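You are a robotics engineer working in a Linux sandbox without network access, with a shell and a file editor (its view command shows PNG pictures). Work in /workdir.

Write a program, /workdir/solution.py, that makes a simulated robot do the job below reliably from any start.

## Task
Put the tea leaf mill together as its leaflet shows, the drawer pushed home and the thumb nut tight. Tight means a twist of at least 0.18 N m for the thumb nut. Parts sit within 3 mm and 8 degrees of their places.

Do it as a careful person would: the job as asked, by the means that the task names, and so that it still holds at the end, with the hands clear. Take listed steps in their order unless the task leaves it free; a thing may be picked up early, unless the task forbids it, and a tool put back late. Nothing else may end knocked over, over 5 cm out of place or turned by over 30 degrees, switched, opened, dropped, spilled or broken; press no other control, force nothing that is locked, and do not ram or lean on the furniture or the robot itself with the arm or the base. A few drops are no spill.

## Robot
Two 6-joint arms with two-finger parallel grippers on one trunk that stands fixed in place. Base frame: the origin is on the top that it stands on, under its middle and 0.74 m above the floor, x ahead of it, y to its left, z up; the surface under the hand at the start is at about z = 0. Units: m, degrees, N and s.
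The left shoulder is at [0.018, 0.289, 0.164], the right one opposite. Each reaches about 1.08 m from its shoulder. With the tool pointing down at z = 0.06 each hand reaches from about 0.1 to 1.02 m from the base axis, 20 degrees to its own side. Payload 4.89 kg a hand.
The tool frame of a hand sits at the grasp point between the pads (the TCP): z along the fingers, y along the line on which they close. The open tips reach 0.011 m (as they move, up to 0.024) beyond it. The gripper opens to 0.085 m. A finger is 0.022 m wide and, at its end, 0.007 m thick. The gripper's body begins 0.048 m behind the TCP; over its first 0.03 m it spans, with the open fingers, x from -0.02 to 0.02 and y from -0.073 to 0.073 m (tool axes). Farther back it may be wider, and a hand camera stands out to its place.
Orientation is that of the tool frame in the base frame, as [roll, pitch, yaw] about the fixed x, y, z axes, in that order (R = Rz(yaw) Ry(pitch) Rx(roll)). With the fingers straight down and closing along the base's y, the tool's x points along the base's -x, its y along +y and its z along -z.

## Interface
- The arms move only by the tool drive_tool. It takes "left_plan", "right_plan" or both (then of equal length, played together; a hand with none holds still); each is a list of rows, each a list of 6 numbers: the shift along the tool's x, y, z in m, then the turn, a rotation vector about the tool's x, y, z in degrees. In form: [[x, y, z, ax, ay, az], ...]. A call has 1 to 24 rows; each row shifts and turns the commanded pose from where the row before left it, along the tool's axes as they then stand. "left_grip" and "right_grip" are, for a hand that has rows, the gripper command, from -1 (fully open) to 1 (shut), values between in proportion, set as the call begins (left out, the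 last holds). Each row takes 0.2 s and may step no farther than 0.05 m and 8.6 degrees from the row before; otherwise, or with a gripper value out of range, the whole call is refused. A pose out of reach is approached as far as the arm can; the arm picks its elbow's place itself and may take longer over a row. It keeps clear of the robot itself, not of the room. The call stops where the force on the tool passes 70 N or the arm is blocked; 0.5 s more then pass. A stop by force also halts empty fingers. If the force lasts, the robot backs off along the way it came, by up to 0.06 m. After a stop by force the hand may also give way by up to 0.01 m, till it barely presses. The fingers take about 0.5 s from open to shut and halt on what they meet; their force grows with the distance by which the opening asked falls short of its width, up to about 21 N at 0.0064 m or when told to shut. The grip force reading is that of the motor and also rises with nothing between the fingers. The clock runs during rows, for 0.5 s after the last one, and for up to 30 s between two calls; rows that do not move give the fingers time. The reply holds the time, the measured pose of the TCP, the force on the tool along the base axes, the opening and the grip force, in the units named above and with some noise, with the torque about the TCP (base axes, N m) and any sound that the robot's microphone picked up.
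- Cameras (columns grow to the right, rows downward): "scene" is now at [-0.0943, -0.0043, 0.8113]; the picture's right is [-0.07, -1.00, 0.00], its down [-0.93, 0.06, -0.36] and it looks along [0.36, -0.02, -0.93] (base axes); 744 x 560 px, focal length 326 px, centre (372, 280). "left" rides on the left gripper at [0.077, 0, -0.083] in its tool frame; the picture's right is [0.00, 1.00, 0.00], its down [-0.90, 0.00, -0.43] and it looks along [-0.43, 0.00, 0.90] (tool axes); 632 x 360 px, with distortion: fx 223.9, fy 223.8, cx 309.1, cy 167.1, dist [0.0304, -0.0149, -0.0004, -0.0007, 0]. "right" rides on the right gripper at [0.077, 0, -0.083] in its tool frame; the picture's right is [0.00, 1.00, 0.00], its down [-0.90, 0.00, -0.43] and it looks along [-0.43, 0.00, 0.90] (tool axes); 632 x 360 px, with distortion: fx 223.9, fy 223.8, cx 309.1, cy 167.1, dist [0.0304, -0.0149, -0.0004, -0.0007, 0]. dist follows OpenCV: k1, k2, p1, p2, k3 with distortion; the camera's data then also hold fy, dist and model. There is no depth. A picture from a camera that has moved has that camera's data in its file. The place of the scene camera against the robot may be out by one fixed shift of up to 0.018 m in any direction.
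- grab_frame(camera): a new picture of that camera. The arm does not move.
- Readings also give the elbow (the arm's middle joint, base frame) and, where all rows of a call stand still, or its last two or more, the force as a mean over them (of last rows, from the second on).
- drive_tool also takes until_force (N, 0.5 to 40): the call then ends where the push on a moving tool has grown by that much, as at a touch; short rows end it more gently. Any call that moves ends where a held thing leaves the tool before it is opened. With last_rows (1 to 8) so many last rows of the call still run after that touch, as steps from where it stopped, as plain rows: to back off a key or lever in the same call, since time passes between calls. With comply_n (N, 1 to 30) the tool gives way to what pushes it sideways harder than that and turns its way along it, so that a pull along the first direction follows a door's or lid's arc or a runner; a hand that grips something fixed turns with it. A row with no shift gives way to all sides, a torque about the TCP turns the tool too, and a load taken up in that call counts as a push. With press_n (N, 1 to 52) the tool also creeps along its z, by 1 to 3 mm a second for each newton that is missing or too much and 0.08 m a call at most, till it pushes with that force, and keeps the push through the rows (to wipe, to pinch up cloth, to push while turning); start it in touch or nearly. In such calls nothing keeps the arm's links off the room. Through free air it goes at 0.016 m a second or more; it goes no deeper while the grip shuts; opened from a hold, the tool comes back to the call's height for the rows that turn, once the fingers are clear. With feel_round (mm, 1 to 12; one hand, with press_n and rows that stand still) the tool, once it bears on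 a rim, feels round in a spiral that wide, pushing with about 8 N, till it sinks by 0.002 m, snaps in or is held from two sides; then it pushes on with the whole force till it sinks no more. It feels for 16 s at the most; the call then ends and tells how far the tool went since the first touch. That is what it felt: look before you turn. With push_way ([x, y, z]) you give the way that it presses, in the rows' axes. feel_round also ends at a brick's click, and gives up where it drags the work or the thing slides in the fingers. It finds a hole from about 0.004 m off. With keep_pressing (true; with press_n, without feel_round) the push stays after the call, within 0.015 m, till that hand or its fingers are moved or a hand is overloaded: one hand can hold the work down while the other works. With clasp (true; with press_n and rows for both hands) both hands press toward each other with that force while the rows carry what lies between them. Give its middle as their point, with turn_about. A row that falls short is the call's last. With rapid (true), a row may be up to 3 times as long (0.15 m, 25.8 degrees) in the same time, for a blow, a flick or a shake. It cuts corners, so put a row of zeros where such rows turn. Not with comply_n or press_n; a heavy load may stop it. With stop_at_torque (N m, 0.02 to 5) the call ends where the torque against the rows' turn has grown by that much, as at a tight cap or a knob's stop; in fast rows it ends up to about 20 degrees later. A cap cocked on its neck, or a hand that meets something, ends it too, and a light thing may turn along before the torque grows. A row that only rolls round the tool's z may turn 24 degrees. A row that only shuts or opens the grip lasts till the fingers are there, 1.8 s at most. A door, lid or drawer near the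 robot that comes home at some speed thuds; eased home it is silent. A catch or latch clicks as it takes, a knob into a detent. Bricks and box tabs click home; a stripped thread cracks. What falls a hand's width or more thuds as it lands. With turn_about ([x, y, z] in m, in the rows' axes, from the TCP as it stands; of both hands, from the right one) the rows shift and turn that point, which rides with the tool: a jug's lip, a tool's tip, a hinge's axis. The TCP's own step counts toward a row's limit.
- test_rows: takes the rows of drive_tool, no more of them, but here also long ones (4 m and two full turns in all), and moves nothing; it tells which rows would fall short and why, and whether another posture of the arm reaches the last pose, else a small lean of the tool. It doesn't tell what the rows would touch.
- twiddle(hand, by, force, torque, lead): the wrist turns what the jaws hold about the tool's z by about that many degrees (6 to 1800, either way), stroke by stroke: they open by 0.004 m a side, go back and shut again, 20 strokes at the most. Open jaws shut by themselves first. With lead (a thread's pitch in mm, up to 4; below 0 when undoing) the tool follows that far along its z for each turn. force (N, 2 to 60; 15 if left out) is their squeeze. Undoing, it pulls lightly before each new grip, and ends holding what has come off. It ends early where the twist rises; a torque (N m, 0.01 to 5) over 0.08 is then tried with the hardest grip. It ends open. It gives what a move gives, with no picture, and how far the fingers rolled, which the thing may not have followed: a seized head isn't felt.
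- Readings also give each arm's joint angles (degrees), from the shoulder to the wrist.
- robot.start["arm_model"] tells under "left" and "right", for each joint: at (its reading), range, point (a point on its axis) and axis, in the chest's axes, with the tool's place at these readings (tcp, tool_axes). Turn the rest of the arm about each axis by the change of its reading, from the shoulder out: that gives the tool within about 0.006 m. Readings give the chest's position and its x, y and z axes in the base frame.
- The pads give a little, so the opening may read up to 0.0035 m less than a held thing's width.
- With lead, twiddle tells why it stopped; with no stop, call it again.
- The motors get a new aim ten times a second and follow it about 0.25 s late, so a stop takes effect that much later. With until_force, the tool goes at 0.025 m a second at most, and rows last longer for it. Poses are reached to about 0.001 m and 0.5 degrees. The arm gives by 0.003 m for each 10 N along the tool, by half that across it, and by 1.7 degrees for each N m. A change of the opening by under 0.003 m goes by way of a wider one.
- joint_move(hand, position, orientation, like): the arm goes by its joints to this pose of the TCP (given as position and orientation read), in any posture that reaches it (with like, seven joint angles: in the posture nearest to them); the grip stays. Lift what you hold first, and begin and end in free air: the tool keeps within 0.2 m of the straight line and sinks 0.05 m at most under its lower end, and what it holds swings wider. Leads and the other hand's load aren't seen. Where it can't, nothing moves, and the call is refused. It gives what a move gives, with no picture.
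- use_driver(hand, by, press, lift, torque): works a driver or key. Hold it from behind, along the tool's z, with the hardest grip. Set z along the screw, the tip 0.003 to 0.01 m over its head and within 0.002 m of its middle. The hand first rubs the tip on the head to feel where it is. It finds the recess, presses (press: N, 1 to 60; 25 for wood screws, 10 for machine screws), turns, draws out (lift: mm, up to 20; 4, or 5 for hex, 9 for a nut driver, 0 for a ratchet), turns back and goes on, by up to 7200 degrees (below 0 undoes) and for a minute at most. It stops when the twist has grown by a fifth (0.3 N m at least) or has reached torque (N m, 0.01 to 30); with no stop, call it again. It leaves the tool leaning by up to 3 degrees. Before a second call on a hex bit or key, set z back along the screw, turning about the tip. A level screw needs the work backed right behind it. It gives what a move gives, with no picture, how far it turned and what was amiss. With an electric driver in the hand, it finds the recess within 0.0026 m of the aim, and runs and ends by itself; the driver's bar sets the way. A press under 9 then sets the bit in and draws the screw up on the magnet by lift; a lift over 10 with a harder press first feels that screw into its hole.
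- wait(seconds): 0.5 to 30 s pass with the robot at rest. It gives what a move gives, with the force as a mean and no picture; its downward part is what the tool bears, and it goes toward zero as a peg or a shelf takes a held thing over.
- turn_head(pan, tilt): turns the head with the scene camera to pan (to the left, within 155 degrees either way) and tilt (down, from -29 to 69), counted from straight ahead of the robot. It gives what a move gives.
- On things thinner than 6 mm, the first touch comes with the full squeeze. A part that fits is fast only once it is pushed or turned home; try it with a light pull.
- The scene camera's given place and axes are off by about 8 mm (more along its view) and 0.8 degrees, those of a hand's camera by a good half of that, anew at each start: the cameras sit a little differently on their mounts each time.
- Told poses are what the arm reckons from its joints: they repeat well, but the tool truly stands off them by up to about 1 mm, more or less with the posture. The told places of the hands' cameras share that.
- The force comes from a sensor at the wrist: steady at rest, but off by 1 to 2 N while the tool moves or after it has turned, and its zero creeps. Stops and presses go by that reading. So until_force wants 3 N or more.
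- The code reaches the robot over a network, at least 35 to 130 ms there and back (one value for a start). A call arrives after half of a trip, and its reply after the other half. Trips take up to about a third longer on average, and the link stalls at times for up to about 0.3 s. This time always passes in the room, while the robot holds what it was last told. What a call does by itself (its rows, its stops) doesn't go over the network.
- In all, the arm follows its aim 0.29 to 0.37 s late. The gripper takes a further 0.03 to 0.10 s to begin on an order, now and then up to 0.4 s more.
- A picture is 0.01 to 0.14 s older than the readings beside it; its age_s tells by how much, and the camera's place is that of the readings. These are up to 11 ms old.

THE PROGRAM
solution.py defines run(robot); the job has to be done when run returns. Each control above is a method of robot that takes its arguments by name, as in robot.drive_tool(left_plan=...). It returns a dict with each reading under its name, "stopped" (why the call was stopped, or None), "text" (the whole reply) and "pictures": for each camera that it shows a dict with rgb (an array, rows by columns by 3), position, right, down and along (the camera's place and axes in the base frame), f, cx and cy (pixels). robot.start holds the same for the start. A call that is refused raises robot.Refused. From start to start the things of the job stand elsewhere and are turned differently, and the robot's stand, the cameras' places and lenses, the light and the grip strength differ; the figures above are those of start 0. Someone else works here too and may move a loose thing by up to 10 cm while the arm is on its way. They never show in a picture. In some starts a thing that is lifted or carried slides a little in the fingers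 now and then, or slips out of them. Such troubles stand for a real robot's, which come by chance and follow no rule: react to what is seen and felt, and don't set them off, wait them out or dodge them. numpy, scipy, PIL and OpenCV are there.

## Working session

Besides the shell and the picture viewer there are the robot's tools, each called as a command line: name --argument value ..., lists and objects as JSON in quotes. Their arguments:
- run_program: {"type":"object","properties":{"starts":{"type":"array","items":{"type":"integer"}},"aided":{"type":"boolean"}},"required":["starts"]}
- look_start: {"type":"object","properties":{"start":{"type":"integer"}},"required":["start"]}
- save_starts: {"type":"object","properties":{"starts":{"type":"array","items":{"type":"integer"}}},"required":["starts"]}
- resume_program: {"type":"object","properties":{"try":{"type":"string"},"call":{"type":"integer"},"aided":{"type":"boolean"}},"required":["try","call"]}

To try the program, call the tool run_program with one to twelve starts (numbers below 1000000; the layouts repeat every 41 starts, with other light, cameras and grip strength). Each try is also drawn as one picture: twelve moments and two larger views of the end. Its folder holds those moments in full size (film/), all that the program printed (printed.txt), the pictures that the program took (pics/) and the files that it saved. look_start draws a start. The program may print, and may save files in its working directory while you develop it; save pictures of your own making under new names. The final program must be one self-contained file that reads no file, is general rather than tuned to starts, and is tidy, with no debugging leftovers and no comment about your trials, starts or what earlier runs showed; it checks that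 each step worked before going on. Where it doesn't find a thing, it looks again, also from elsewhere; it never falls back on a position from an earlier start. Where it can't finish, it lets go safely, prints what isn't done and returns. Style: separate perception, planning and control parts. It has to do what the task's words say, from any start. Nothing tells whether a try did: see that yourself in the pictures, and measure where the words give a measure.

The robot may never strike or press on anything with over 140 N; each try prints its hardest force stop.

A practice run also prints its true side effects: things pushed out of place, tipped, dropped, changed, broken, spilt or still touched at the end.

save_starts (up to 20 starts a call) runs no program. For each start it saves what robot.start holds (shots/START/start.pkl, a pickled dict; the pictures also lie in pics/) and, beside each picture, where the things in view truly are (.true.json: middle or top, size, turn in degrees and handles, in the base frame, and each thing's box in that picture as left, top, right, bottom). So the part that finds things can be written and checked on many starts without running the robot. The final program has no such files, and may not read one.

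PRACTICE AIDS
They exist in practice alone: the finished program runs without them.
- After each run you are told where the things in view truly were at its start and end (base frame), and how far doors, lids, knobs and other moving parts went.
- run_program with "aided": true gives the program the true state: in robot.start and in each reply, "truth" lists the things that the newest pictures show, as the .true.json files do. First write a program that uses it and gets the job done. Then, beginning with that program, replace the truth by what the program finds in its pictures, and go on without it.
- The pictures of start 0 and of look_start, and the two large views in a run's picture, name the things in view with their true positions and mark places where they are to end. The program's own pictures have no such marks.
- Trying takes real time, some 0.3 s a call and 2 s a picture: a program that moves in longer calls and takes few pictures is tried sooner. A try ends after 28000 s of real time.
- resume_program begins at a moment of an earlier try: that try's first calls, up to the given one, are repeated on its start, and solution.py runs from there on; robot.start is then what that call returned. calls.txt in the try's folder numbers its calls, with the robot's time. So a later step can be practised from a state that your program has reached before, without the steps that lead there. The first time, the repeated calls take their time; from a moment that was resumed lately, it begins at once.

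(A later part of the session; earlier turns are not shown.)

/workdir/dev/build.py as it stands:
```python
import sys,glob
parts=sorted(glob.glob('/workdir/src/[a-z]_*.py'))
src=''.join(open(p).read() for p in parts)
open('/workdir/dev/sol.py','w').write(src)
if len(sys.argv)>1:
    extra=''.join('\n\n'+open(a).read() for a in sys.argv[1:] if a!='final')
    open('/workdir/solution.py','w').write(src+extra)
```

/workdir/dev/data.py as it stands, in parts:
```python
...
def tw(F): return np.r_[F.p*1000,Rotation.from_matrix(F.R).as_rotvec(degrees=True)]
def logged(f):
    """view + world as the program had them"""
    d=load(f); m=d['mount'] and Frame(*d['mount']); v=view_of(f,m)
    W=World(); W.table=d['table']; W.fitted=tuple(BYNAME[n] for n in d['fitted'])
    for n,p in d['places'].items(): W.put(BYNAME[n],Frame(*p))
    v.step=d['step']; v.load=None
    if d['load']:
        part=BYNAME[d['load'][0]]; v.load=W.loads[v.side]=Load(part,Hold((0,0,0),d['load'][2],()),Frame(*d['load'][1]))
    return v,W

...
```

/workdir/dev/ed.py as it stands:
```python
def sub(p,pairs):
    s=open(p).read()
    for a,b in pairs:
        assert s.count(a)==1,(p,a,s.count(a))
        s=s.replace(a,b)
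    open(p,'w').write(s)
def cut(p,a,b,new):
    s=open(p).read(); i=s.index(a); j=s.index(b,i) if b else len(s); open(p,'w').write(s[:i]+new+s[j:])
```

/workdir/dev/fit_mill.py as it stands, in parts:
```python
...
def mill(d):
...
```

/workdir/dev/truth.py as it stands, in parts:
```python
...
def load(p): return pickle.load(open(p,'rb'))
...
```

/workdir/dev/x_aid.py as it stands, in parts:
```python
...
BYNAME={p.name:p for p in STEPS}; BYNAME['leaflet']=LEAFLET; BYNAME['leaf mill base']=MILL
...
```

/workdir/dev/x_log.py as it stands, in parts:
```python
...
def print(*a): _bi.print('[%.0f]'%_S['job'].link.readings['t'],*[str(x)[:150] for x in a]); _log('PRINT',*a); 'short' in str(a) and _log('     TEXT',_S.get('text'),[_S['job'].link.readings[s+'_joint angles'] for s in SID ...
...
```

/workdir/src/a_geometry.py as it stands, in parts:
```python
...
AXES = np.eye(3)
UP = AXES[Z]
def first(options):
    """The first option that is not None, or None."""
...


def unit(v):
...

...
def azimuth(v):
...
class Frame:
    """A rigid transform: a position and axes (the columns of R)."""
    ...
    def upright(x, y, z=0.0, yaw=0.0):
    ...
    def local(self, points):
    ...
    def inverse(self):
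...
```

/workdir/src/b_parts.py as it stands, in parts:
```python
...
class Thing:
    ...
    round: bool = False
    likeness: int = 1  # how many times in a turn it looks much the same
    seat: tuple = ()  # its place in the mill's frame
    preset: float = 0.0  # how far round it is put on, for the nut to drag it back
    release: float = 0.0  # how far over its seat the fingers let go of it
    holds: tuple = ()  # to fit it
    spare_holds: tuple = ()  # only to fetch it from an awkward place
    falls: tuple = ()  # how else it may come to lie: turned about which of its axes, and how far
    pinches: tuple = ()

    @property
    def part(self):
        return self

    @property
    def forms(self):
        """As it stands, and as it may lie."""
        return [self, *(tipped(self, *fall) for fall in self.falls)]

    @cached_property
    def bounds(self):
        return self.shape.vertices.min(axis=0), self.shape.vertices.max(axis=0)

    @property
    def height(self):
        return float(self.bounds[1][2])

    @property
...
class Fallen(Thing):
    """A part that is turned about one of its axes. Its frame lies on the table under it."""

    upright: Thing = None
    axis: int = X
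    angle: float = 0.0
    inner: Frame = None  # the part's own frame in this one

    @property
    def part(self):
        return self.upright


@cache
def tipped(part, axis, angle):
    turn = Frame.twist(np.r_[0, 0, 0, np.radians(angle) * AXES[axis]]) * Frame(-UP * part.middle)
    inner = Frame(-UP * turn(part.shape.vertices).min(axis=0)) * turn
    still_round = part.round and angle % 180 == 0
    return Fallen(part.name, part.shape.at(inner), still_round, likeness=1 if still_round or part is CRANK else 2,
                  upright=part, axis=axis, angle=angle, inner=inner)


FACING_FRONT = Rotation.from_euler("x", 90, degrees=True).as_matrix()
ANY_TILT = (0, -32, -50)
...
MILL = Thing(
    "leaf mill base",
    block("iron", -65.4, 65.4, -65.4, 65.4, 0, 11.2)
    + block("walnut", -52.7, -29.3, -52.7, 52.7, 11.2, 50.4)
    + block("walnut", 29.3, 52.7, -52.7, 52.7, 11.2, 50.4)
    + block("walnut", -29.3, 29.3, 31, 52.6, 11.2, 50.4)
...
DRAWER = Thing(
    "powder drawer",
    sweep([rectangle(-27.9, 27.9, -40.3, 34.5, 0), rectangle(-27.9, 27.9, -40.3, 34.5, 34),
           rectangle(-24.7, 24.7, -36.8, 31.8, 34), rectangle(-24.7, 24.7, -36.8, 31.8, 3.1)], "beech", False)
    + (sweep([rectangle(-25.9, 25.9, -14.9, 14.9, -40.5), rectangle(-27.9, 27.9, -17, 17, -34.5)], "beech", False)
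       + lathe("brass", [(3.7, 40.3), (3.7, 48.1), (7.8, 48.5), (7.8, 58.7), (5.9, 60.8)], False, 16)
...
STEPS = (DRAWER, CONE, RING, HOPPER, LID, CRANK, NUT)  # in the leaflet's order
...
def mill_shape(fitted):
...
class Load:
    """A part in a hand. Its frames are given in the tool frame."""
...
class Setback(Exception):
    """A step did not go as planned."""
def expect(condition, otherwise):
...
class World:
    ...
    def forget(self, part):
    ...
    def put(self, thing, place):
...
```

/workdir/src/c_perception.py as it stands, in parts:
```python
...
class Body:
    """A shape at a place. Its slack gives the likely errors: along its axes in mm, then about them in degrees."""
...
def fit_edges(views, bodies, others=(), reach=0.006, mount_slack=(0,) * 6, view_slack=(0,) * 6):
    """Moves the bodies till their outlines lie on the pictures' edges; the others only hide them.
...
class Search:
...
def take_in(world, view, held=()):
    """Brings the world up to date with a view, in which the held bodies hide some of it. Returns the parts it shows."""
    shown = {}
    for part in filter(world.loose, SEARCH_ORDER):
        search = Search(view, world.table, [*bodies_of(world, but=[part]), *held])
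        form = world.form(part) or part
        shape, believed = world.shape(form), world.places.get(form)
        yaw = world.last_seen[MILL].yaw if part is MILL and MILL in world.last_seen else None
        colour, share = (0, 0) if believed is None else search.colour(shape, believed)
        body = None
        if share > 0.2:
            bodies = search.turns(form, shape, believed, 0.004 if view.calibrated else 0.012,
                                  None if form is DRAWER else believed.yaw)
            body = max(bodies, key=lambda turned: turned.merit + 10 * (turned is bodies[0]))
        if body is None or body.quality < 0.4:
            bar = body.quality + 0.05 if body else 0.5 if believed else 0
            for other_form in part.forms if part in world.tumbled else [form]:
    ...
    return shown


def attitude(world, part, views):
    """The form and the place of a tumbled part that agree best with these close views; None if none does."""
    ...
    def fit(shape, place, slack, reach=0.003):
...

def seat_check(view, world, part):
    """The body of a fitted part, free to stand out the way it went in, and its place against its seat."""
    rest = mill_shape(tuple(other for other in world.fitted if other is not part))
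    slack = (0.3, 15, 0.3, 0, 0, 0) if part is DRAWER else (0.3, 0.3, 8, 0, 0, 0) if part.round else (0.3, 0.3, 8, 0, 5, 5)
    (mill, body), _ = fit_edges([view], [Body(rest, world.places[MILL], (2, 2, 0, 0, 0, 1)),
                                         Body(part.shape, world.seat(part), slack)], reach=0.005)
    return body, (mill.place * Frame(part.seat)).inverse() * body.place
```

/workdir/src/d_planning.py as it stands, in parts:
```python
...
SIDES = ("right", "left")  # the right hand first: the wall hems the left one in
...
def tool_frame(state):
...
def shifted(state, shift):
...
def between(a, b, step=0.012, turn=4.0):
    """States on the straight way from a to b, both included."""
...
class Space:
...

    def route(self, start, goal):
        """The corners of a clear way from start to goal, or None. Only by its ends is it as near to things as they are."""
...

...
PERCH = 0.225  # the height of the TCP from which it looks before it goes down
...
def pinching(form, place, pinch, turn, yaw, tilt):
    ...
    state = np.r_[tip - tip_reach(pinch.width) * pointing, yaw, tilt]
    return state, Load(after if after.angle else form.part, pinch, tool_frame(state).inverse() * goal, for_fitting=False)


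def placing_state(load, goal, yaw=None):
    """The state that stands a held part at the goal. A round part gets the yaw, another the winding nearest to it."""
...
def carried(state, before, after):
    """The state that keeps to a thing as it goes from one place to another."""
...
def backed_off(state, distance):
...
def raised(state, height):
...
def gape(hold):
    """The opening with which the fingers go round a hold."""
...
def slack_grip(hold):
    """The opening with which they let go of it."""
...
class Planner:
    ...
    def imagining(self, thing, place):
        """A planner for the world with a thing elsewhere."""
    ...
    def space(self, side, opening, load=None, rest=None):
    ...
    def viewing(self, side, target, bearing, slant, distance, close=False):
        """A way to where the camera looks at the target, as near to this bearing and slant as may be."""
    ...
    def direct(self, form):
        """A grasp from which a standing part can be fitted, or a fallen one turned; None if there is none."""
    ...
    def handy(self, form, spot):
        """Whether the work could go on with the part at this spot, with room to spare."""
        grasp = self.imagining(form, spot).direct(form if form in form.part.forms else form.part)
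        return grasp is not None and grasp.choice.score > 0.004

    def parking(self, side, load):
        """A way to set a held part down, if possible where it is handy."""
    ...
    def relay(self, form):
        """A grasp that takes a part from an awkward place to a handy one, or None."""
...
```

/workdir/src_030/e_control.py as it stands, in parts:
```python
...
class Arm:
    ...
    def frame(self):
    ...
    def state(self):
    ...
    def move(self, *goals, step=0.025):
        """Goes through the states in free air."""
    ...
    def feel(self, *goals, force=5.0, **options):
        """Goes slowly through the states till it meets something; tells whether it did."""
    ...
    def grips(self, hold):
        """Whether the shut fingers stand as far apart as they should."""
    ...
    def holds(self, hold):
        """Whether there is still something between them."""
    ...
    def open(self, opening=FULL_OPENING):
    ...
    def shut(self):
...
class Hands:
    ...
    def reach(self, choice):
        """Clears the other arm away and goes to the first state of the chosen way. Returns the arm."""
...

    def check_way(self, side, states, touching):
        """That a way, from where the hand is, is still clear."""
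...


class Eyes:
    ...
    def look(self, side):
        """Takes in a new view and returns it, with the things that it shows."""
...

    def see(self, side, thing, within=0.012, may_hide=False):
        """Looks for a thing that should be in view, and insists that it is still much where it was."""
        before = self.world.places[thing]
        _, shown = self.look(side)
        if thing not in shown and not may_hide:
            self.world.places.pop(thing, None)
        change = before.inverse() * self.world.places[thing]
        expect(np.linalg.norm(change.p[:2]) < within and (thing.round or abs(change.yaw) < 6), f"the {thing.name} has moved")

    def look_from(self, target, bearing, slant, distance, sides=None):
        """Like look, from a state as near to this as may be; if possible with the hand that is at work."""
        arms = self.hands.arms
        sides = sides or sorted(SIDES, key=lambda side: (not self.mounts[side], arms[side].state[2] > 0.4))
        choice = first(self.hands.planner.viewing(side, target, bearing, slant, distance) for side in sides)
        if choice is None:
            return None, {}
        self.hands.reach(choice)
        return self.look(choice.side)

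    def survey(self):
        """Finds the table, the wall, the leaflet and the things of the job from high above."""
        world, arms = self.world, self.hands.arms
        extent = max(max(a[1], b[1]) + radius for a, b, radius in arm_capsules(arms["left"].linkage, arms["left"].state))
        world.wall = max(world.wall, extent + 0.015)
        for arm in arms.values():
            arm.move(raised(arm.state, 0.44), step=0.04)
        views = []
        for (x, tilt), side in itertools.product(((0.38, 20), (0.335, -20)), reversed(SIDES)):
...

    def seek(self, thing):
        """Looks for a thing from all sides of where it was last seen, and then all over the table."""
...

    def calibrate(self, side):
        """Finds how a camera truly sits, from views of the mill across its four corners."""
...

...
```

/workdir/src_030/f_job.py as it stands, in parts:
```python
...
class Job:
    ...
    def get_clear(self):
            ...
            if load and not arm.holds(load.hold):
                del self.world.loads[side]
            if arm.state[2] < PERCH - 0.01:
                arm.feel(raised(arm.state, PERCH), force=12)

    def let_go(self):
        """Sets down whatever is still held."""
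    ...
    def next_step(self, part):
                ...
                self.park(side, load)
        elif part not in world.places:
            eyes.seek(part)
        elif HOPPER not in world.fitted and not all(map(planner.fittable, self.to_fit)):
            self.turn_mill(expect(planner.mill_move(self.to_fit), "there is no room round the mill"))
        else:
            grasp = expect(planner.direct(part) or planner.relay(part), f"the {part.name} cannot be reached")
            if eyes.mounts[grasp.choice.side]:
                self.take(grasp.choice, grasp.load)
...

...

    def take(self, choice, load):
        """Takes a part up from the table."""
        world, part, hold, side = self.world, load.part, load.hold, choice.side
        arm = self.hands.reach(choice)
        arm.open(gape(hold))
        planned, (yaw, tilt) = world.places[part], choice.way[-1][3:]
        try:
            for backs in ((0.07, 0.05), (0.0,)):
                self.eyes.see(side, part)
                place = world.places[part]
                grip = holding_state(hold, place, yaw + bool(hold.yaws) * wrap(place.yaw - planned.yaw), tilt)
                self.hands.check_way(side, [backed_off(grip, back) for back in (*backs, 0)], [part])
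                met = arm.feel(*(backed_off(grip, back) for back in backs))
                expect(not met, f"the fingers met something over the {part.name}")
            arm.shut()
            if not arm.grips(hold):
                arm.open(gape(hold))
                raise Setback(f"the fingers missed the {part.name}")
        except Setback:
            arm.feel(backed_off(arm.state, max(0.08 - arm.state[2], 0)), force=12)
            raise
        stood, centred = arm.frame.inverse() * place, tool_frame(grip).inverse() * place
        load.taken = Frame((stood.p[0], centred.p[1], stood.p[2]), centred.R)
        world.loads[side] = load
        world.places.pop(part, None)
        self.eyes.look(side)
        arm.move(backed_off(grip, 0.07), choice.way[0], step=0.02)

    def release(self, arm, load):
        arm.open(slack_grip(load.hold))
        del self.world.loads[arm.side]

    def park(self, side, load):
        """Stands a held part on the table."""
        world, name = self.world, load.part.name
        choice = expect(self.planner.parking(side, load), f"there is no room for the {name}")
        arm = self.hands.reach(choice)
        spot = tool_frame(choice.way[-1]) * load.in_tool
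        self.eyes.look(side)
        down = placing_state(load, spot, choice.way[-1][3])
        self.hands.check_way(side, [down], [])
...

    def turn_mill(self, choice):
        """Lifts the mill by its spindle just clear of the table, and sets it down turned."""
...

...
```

```bash
cd /workdir && python3 - <<'E'
import sys; sys.path.insert(0,'dev')
from ed import *
p='src/b_parts.py'
sub(p,[('''    pinches: tuple = ()

    @property
    def part(self):
        return self

''','''    pinches: tuple = ()
    inner: Frame = Frame()  # the part's own frame in this one

    @property
    def part(self):
        return self

    @property
    def settled(self):
        return self

'''),
('''    angle: float = 0.0
    inner: Frame = None  # the part's own frame in this one

    @property
    def part(self):
        return self.upright


@cache
def tipped(part, axis, angle):
''','''    angle: float = 0.0

    @property
    def part(self):
        return self.upright

    @property
    def settled(self):
        """The form in which it comes to rest if it is let go like this."""
        angles = [0, *(angle for axis, angle in self.part.falls if axis == self.axis)]
        return tipped(self.part, self.axis, min(angles, key=lambda angle: abs(angle - self.angle)))


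@cache
def tipped(part, axis, angle):
    if angle == 0:
        return part
''')])
p='src/d_planning.py'
sub(p,[('Load(after if after.angle else form.part, pinch,','Load(after, pinch,'),
('self.imagining(form, spot).direct(form if form in form.part.forms else form.part)','self.imagining(form.settled, spot).direct(form.settled)'),
('''    def route(self, start, goal):''','''    def way_out(self, start):
        """The corners of a way up out of the work, as far as there is room, and then off whatever it is too near to."""
        rise = between(start, raised(start, PERCH))
        gaps = self.gaps(rise, close=True, touching=(MILL, *STEPS))
        top = rise[np.minimum.accumulate(gaps) >= min(gaps[0], 0) - 0.001][-1]
        steps = 0.025 * unit(np.array(list(itertools.product((0, -1, 1), repeat=3))))
        aside = np.array([shifted(top, step) for step in steps])
        scores = np.minimum(self.gaps(aside, close=True), 0.005)
        scores[0] += 0.007
        return [top, aside[scores.argmax()]]

    def route(self, start, goal):'''),
])
p='src/e_control.py'
sub(p,[('''    def check_way(self''','''    def withdraw(self, side):
        arm = self.arms[side]
        for corner in self.space(side).way_out(arm.state):
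            if np.linalg.norm((corner - arm.state)[:3]) > 0.01:
                arm.feel(corner, force=12)

    def check_way(self''')])
cut(p,'    def see(self','    def survey(','''    def see(self, side, thing, within=0.012, may_hide=False):
        """Looks for a thing that should be in view, and insists that it is still much where it was."""
        before = self.world.places[thing]
        _, shown = self.look(side)
        if thing.part not in shown and not may_hide:
            self.world.forget(thing.part)
        change = before.inverse() * self.world.places[thing]
        expect(np.linalg.norm(change.p[:2]) < within and (thing.round or abs(change.yaw) < 6), f"the {thing.name} has moved")

    def look_from(self, target, bearing, slant, distance, sides=None, close=False):
        """Like look, from a state as near to this as may be; if possible with the hand that is at work."""
        arms = self.hands.arms
        sides = sides or sorted(SIDES, key=lambda side: (not self.mounts[side], arms[side].state[2] > 0.4))
        choice = first(self.hands.planner.viewing(side, target, bearing, slant, distance, close) for side in sides)
        if choice is None:
            return None, {}
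        arm = self.hands.reach(choice)
        if close:
            self.look(choice.side)
            self.hands.check_way(choice.side, choice.way[-1:], [])
            expect(not arm.feel(choice.way[-1]), "the hand met something")
        sight = self.look(choice.side)
        if close:
            arm.move(choice.way[0])
        return sight

''')
cut(p,'    def seek(self','    def calibrate(','''    def seek(self, part):
        """Looks for a part from all sides of where it was last seen, and then all over the table."""
        last = self.world.last_seen.get(part)
        lookouts = [(last.p, bearing, 20, 0.36) for bearing in (0, 120, -120)] if last else []
        lookouts += [(np.array([x, y, 0]), azimuth(np.array([x - 0.25, y])), 15, 0.42)
                     for x in (0.3, 0.08, 0.6) for y in (0, -0.35, 0.35)]
        if not any(part in self.look_from(*lookout)[1] for lookout in lookouts):
            self.world.tumbled.add(part)
            raise Setback(f"the {part.name} is not to be found")

    def inspect(self, part):
        """Looks closely from three sides at a part that may have fallen over, to tell how it lies."""
        world, views = self.world, []
        spot = world.last_seen[part].p
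        side = "left" if spot[1] > 0.3 else "right"
        if not self.mounts[side]:
            self.calibrate(side)
        for turn in (0, 80, -80):
            bearing = azimuth(spot - self.hands.arms[side].linkage.base) + turn
            view, shown = self.look_from(world.last_seen[part](part.middle * UP), bearing, 45, 0.2, [side], close=True)
            expect(np.linalg.norm(world.last_seen[part].p - spot) < 0.04, f"the {part.name} has moved")
            views += [view] if view else []
        world.forget(part)
        world.put(*expect(attitude(world, part, views), f"it is not plain how the {part.name} lies"))
        world.tumbled.discard(part)

''')
p='src/f_job.py'
sub(p,[('''                del self.world.loads[side]
            if arm.state[2] < PERCH - 0.01:
                arm.feel(raised(arm.state, PERCH), force=12)
''','''                del self.world.loads[side]
                self.world.tumbled.add(load.part)
                self.world.last_seen[load.part] = Frame(arm.frame.p * (1, 1, 0))
            self.hands.withdraw(side)
'''),
('''        elif part not in world.places:
            eyes.seek(part)
''','''        elif not world.form(part):
            eyes.seek(part)
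        elif part in world.tumbled:
            eyes.inspect(part)
'''),
('''            grasp = expect(planner.direct(part) or planner.relay(part), f"the {part.name} cannot be reached")
''','''            form = world.form(part)
            grasp = expect(planner.direct(form) or planner.relay(form), f"the {part.name} cannot be reached")
'''),
])
cut(p,'    def take(self','    def turn_mill(','''    def take(self, choice, load):
        """Takes a part up from the table."""
        world, part, hold, side = self.world, load.part, load.hold, choice.side
        form = world.form(part)
        planned = world.places[form]
        arm = self.hands.reach(choice)
        arm.open(gape(hold))
        try:
            for backs in ((0.07, 0.05), (0.0,)):
                self.eyes.see(side, form)
                place = world.places[form]
                grip = carried(choice.way[-1], planned, Frame(place.p, planned.R) if form.round else place)
                self.hands.check_way(side, [backed_off(grip, back) for back in (*backs, 0)], [part])
                met = arm.feel(*(backed_off(grip, back) for back in backs))
                expect(not met, f"the fingers met something over the {part.name}")
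            arm.shut()
            if not arm.grips(hold):
                arm.open(gape(hold))
                world.tumbled.add(part)
                raise Setback(f"the fingers missed the {part.name}")
        except Setback:
            arm.feel(backed_off(arm.state, max(0.08 - arm.state[2], 0)), force=12)
            raise
        load.taken = Frame((arm.frame.inverse() * tool_frame(grip)).p * (1, 0, 1)) * load.taken
        world.loads[side] = load
        world.forget(part)
        self.eyes.look(side)
        arm.move(backed_off(grip, 0.07), choice.way[0], step=0.02)

    def release(self, arm, load):
        arm.open(slack_grip(load.hold))
        del self.world.loads[arm.side]

    def park(self, side, load):
        """Sets a held part down on the table."""
        world, name = self.world, load.part.name
        choice = expect(self.planner.parking(side, load), f"there is no room for the {name}")
        arm = self.hands.reach(choice)
        spot = tool_frame(choice.way[-1]) * load.in_tool
        self.eyes.look(side)
        down = placing_state(load, spot, choice.way[-1][3])
        self.hands.check_way(side, [down], [])
        arm.feel(shifted(down, -UP * 0.001), force=4)
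        expect(arm.holds(load.hold) and arm.state[2] < down[2] + 0.02, f"the {name} did not get to the table")
        if isinstance(load.hold, Pinch) or arm.state[2] > down[2] + 0.008:
            world.tumbled.add(load.part)
        self.release(arm, load)
        world.put(load.form.settled, Frame.upright(*spot.p[:2], 0, spot.yaw))
        arm.move(choice.way[0])
        self.eyes.look(side)

''')
E
python3 dev/build.py; grep -n "part" dev/x_log.py | cut -c1-160; python3 dev/lg.py 030_start12 100 215 200 drawer
```

```text
18:        loads={s:dict(part=l.part.name,width=l.hold.width,taken=_plain(l.taken),looked=l.looked and _plain(l.looked),slip=_plain(l.slip),for_fitting=l.for_fi
24:        w.loads[s]=Load(_BY[l['part']],Hold((0,0,0),l['width'],()),Frame(*l['taken']),for_fitting=l.get('for_fitting',True),looked=l.get('looked') and Frame(
43:                    load=ld and (ld.part.name,_plain(ld.in_tool),ld.hold.width,ld.taken and _plain(ld.taken),ld.looked and _plain(ld.looked)),step=_S.get('st
57:        _log('>>',name,*[x.name if isinstance(x,Thing) else x.part.name if isinstance(x,Load) else '%s %s score %.3f'%(x.side,(x.way[-1]*[1e3,1e3,1e3,1,1]).r
75:    first=load.looked is None; b=_follow(view,load,*a); th=_S['T'].get(load.part.name); P=view.hand*load.in_tool
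76:    _log('     load:','FIRST' if first else '','s%.2f'%b.support,'slip',np.array(_tw(load.pads.inverse()*load.slip*load.pads))[[0,2,4]].tolist(),th and 'true
78:def seat_check(view,world,part):
79:    r=_seat(view,world,part); th=_S['T'].get(part.name); m=_S['T'].get(MILL.name)
80:    _log('     seat:',part.name,'s%.2f n%d'%(r[0].support,r[0].points),_tw(r[1]),th and m and 'true %s tilt %s'%(_tw((_true(m)*Frame(part.seat)).inverse()*_t
#68 t100.5 r 10 rows  [413.1 -131.5 309.9 40.2 -0.1] F [0.8 2.8 0.7] o 0.0344
#70 t104.2 r 14 rows  [232.3 22.0 235.2 143.9 0.0] F [0.6 4.0 1.6] o 0.0344
#72 t106.3 r 7 rows  [216.5 165.6 140.0 185.3 -0.4] F [0.8 4.3 0.5] o 0.0344
#73 t107.8 r 2 rows {grip: -0.88} [216.5 165.6 140.1 185.3 -0.4] F [0.8 4.6 0.5] o 0.0803
v014 shown: drawer c0.85 s0.75 v1.0 e[5.0 0.9] y179.6
#75 t112.0 r 15 rows {uf: 5.0} [214.6 164.6 78.5 185.8 0.2] F [0.0 -0.4 0.4] o 0.0803
v015 shown: drawer c0.79 s0.77 v1.0 e[5.1 0.7] y179.7
#77 t115.8 r 12 rows {uf: 5.0} [215.0 165.1 27.9 185.8 0.3] F [-0.8 -0.6 -0.6] o 0.0803
#78 t117.3 r 3 rows {grip: 1.0} [215.0 164.9 28.3 185.8 -0.3] F [0.0 -0.2 0.6] o 0.0563
v016 load: FIRST s0.66 slip [0.0 0.0 0.0] true-used [15.6 1.2 0.1] tilt 0/0
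shown:
#81 t120.8 r 8 rows  [215.2 164.9 139.5 185.3 0.2] F [-0.4 0.2 -0.9] o 0.0563
>> park right powder drawer
#83 t125.8 r 17 rows  [348.9 -56.0 302.0 61.3 0.0] F [-0.6 -0.8 -1.4] o 0.0563
#85 t127.8 r 6 rows  [413.0 -132.8 309.0 40.1 0.3] F [-0.3 -1.6 -0.9] o 0.0563
#87 t131.6 r 15 rows  [680.7 -286.3 448.5 -0.0 -0.1] F [-0.4 -2.2 -1.1] o 0.0563
#89 t135.8 l 17 rows  [339.9 510.7 696.9 44.7 -0.4] F [-0.3 -0.9 -0.4] o 0.0851
#91 t141.4 r 24 rows  [229.8 54.9 264.6 -32.7 -0.3] F [0.2 -3.1 -0.8] o 0.0563
#93 t143.4 r 6 rows  [136.7 124.0 225.0 -39.4 0.3] F [0.3 -3.1 -1.2] o 0.0563
v017 load:  s0.61 slip [-0.0 -6.0 -1.0] true-used [-14.6 11.7 -4.5] tilt 10/1
shown:
#95 t149.8 r 24 rows {uf: 4} [136.6 124.3 107.3 -39.4 -0.3] F [0.2 -0.2 0.2] o 0.0563
#96 t153.3 r 16 rows {uf: 4} [136.4 124.9 46.4 -39.4 -1.1] F [-0.7 0.8 -1.0] o 0.0563 STOP14 force; the commanded pose now lies on the rows line as far along as the tool got {STOP14 "force; the comman
PRINT Setback: the powder drawer did not get to the table
#97 t158.9 r 24 rows {uf: 12} [136.3 124.8 167.0 -39.4 -0.8] F [0.7 -0.5 -1.5] o 0.0563
#98 t162.2 r 13 rows {uf: 12} [136.1 124.7 224.9 -39.4 -1.5] F [-0.2 0.2 -0.2] o 0.0563
>> park right powder drawer
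#100 t163.4 r 1 rows  [137.2 124.6 225.9 -39.4 -0.9] F [-0.8 -0.8 0.0] o 0.0563
v018 load:  s0.59 slip [-0.0 -6.0 -1.0] true-used [-14.8 11.8 -3.8] tilt 10/0
shown:
#102 t169.7 r 24 rows {uf: 4} [137.2 124.2 107.8 -38.9 -1.1] F [0.6 0.1 0.1] o 0.0563
#103 t173.2 r 16 rows {uf: 4} [137.5 124.6 45.8 -39.4 -0.9] F [-1.0 -0.5 -1.2] o 0.0563 STOP15 force; the commanded pose now lies on the rows line as far along as the tool got {STOP15 "force; the comm
#104 t174.5 r 2 rows {grip: -0.69} [137.5 124.3 45.8 -39.4 -0.9] F [-0.7 -0.2 -0.1] o 0.072
#106 t177.1 r 9 rows  [134.7 123.9 224.8 -39.4 -0.7] F [0.0 -0.4 -0.6] o 0.072
v019 shown: drawer c0.52 s0.73 v1.0 e[-1.7 1.8] y179.5
>> take right [176.0 93.0 31.0 -40.0 -32.0] score 0.014 powder drawer
#109 t179.7 r 5 rows  [204.8 69.0 225.2 -40.6 -32.1] F [-0.4 0.5 0.1] o 0.072
#110 t181.0 r 2 rows {grip: -0.88} [204.7 69.0 225.1 -40.6 -32.1] F [-0.8 0.4 0.0] o 0.08
v020 shown: drawer c0.94 s0.83 v1.0 e[-0.4 0.0] y-0.3
PRINT Setback: the powder drawer has moved
>> take right [139.0 123.0 28.0 140.0 0.0] score 0.013 powder drawer
#113 t187.8 r 21 rows  [172.1 118.4 223.7 115.1 0.2] F [-0.3 2.1 0.6] o 0.08
#115 t189.6 r 5 rows  [139.5 123.9 224.6 139.5 0.0] F [-0.1 2.5 0.9] o 0.08
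#116 t190.7 r 2 rows {grip: -0.88} [139.5 123.9 224.7 139.5 0.0] F [0.1 2.4 0.4] o 0.08
v021 shown: drawer c0.94 s0.80 v1.0 e[-0.4 0.5] y-0.3
#118 t196.8 r 24 rows {uf: 5.0} [139.6 123.4 107.3 139.5 0.0] F [-0.8 -0.2 0.9] o 0.08
#119 t199.1 r 8 rows {uf: 5.0} [138.9 124.5 77.7 140.0 0.3] F [-0.2 0.3 -0.4] o 0.08
v022 shown: drawer c0.89 s0.91 v1.0 e[-0.9 1.2] y-0.4
#121 t202.3 r 11 rows {uf: 5.0} [138.7 123.8 28.2 139.5 0.0] F [0.3 0.3 0.1] o 0.08
#122 t204.0 r 3 rows {grip: 1.0} [138.9 123.9 28.5 139.4 -0.4] F [0.2 -0.3 2.5] o 0.0563
v023 load: FIRST s0.88 slip [0.0 0.0 0.0] true-used [0.9 -0.8 0.1] tilt 0/0
shown:
#125 t207.9 r 12 rows  [140.8 123.7 224.4 140.0 0.1] F [0.4 0.5 -0.7] o 0.0563
>> park right powder drawer
#127 t214.1 r 24 rows  [166.6 98.1 224.3 -40.6 -0.1] F [0.3 -2.2 -1.3] o 0.0563
v024 load:  s0.83 slip [0.0 0.0 0.0] true-used [-0.5 0.8 0.3] tilt 0/0
shown:
```

```bash
cd /workdir && python3 - <<'E'
import sys; sys.path.insert(0,'dev')
from ed import *
cut('src/c_perception.py','def seat_check(','','''def seat_check(view, world, part):
    """How far a fitted part stands out of its seat, the way that it went in; None if it is not seen there."""
    rest = mill_shape(tuple(other for other in world.fitted if other is not part))
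    (mill,), _ = fit_edges([view], [Body(rest, world.places[MILL], (2, 2, 0, 0, 0, 1))],
                           [Body(part.shape, world.seat(part))], 0.004)
    seat = mill.place * Frame(part.seat)
    out, slack = (-AXES[Y], (0.3, 5, 0.3, 0, 0, 0)) if part is DRAWER else (UP, (0.3, 0.3, 4, 1, 1, 0 if part.round else 5))
    body = max((fit_edges([view], [Body(part.shape, seat * Frame(out * distance), slack)], [mill], 0.004)[0][0]
                for distance in np.arange(0, 0.04, 0.006)), key=lambda body: body.support)
    seat_check.body = body
    return seat.local(body.place.p) @ out if body.support > 0.7 and body.points > 15 else None
''')
sub('dev/data.py',[('''    for n,p in d['places'].items(): W.put(BYNAME[n],Frame(*p))''','''    for n,p in d['places'].items(): W.put(thing_of(n),Frame(*p))'''),("part=BYNAME[d['load'][0]]","part=thing_of(d['load'][0])"),
('def logged(f):','def thing_of(n): return BYNAME[n] if isinstance(n,str) else tipped(BYNAME[n[0]],*n[1:])\ndef logged(f):')])
E
python3 dev/build.py; cat > dev/t_seat.py <<'E'
from data import *
import sys,collections
R=collections.defaultdict(list)
for run in sys.argv[1:]:
  for f in sorted(glob.glob(run+'/v*.pkl')):
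    if load(f)['step']!='check': continue
    v,W=logged(f); take_in(W,v); fit=W.fitted
    if MILL not in W.places: print('no mill',f); continue
    part=fit[-1]; r=seat_check(v,W,part); b=seat_check.body; R[part.name].append('%.2f/%s'%(b.support,r and round(r*1000,1)))
    if len(fit)<7:
        part=STEPS[len(fit)]; W.fitted+=(part,); r=seat_check(v,W,part); b=seat_check.body; R['no '+part.name].append('%.2f/%s'%(b.support,r and round(r*1000,1)))
for k,x in R.items(): print(k,*x)
E
export OMP_NUM_THREADS=1; python3 dev/t_seat.py runs/030_start1 runs/030_start1[0124] > /tmp/a.txt & python3 dev/t_seat.py runs/030_start[34579]; wait; cat /tmp/a.txt
```

```text
powder drawer 0.95/0.3 0.78/0.3 0.89/0.8 0.91/0.8 0.90/0.7
no burr cone 0.55/None 0.56/None 0.41/None 0.50/None 0.53/None
burr cone 0.91/0.8 0.88/1.3 0.86/-0.0 0.81/0.9 0.96/0.4
no burr ring 0.48/None 0.62/None 0.59/None 0.54/None 0.48/None
burr ring 0.88/0.2 0.81/-1.3 0.92/-0.3 0.90/-0.2 0.86/0.5
no copper hopper 0.35/None 0.30/None 0.30/None 0.35/None 0.30/None
copper hopper 0.95/1.3 0.60/None 0.82/-0.5 0.94/1.9 0.84/-0.3
no hopper lid 0.67/None 0.49/None 0.55/None 0.66/None 0.56/None
hopper lid 0.85/0.6 0.69/None 0.92/0.1 0.90/-0.2 0.94/0.2
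no mill crank 0.25/None 0.20/None 0.24/None 0.28/None 0.27/None
mill crank 0.80/2.2 0.73/3.9 0.84/2.7 0.86/2.7 0.83/2.8
no thumb nut 0.48/None 0.40/None 0.30/None 0.39/None 0.38/None
thumb nut 0.88/1.7 1.00/1.1 0.98/1.9 0.89/1.3 0.84/1.6 0.86/1.5 0.97/1.5 0.96/1.3 0.92/1.1 0.93/1.3
powder drawer 0.89/0.7 0.86/0.1 0.85/0.7 1.00/0.2 0.96/0.0 0.96/0.4 0.91/0.3 0.93/0.2 0.95/-0.6
no burr cone 0.46/None 0.47/None 0.49/None 0.54/None 0.48/None 0.50/None 0.41/None 0.52/None 0.58/None
burr cone 0.79/-0.4 0.88/0.3 0.83/-0.1 0.90/0.9
no burr ring 0.49/None 0.58/None 0.58/None 0.61/None
burr ring 0.96/-0.9 0.91/0.8 0.97/-1.1 0.94/-0.0
no copper hopper 0.23/None 0.37/None 0.30/None 0.30/None
copper hopper 0.86/-0.6 0.77/0.5 0.79/-0.8 0.79/0.8
no hopper lid 0.62/None 0.46/None 0.60/None 0.52/None
hopper lid 0.89/-0.4 0.85/-0.0 0.92/-0.3 0.90/-0.1
no mill crank 0.23/None 0.24/None 0.33/None 0.29/None
mill crank 0.86/2.6 0.72/2.5 0.89/2.1 0.89/2.6
no thumb nut 0.32/None 0.52/None 0.39/None 0.35/None
thumb nut 0.92/1.8 0.91/1.6 0.92/1.9 0.96/1.4 0.90/2.1 0.87/1.7 0.95/1.9 0.96/1.3
```

```bash
cd /workdir && python3 - <<'E'
import sys; sys.path.insert(0,'dev')
from ed import *
cut('src/c_perception.py','def seat_check(','','''def seat_check(view, world, part):
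    """How far a fitted part stands out of its seat, the way that it went in; None if the mill looks more as if without it."""
    def fit(body, *others):
        return fit_edges([view], [body], others, 0.004)[0][0]

    rest = mill_shape(tuple(other for other in world.fitted if other is not part))
    bare = fit(Body(rest, world.places[MILL], (2, 2, 0, 0, 0, 1)))
    seat = bare.place * Frame(part.seat)
    out, slack = (-AXES[Y], (0.3, 5, 0.3, 0, 0, 0)) if part is DRAWER else (UP, (0.3, 0.3, 4, 1, 1, 0 if part.round else 5))
    bodies = [fit(Body(part.shape, seat * Frame(out * distance), slack), bare) for distance in np.arange(0, 0.04, 0.006)]
    body = max(bodies, key=lambda body: body.support)
    gain = body.merit + fit(Body(rest, bare.place), body).merit - fit(Body(rest, bare.place)).merit
    seat_check.body = body; seat_check.gain = gain / max(body.points, 1)
    return seat.local(body.place.p) @ out if gain > 0.4 * body.points > 6 else None
''')
sub('dev/t_seat.py',[("R[part.name].append('%.2f/%s'%(b.support,","R[part.name].append('%.2f/%s'%(seat_check.gain,"),("R['no '+part.name].append('%.2f/%s'%(b.support,","R['no '+part.name].append('%.2f/%s'%(seat_check.gain,")])
E
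python3 dev/build.py
export OMP_NUM_THREADS=1; python3 dev/t_seat.py runs/030_start1 runs/030_start1[0124] > /tmp/a.txt & python3 dev/t_seat.py runs/030_start[34579]; wait; cat /tmp/a.txt
```

```text
powder drawer 0.64/0.0 0.55/0.3 0.71/0.8 0.72/0.8 0.76/0.7
no burr cone -0.50/None -0.20/None -0.73/None -0.48/None -0.47/None
burr cone 0.88/0.8 0.93/1.4 0.75/-0.0 0.62/0.6 0.95/0.4
no burr ring -0.36/None -0.07/None -0.04/None -0.07/None -0.22/None
burr ring 0.73/0.3 0.76/-1.3 0.90/-0.0 0.74/-0.2 0.68/0.5
no copper hopper -1.16/None -0.80/None -1.16/None -1.08/None -1.18/None
copper hopper 0.84/1.4 0.53/2.3 1.08/-0.5 0.84/1.7 1.00/-0.3
no hopper lid -0.37/None -0.18/None -0.68/None -0.46/None -0.70/None
hopper lid 0.95/0.5 1.24/-0.1 1.34/0.4 1.09/-0.1 1.30/0.2
no mill crank -0.68/None -0.71/None -0.77/None -0.62/None -0.74/None
mill crank 0.50/2.2 0.55/3.9 0.70/2.7 0.78/2.7 0.73/2.8
no thumb nut -0.57/None -0.49/None -0.62/None -0.66/None -0.71/None
thumb nut 1.02/1.4 1.19/1.1 1.19/2.0 1.23/1.4 1.06/1.6 0.84/1.6 1.41/1.5 1.10/1.3 1.08/1.0 1.27/1.3
powder drawer 0.74/0.7 0.74/0.1 0.71/0.7 0.96/0.2 0.91/0.0 0.93/0.4 0.79/0.3 0.84/0.1 0.90/-0.6
no burr cone -0.29/None -0.43/None -0.76/None -0.50/None -0.54/None -0.56/None -0.84/None -0.62/None -0.26/None
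burr cone 0.78/-0.4 0.81/0.3 0.83/-0.1 0.78/0.9
no burr ring -0.18/None -0.19/None -0.02/None -0.11/None
burr ring 1.00/-0.9 0.79/0.8 0.93/-1.1 0.78/-0.0
no copper hopper -1.39/None -1.09/None -1.07/None -1.26/None
copper hopper 1.00/-0.6 0.66/0.1 0.94/-0.8 0.73/0.9
no hopper lid -0.46/None -0.69/None -0.41/None -0.65/None
hopper lid 1.35/-0.3 1.26/-0.0 1.22/-0.2 1.01/0.1
no mill crank -0.74/None -0.66/None -0.51/None -0.70/None
mill crank 0.71/2.6 0.43/2.5 0.67/2.1 0.75/2.6
no thumb nut -0.70/None 0.12/None -0.82/None -0.97/None
thumb nut 1.25/1.8 1.22/1.6 1.08/1.9 1.39/1.4 1.26/2.1 1.21/1.7 1.09/1.9 1.15/1.4
```

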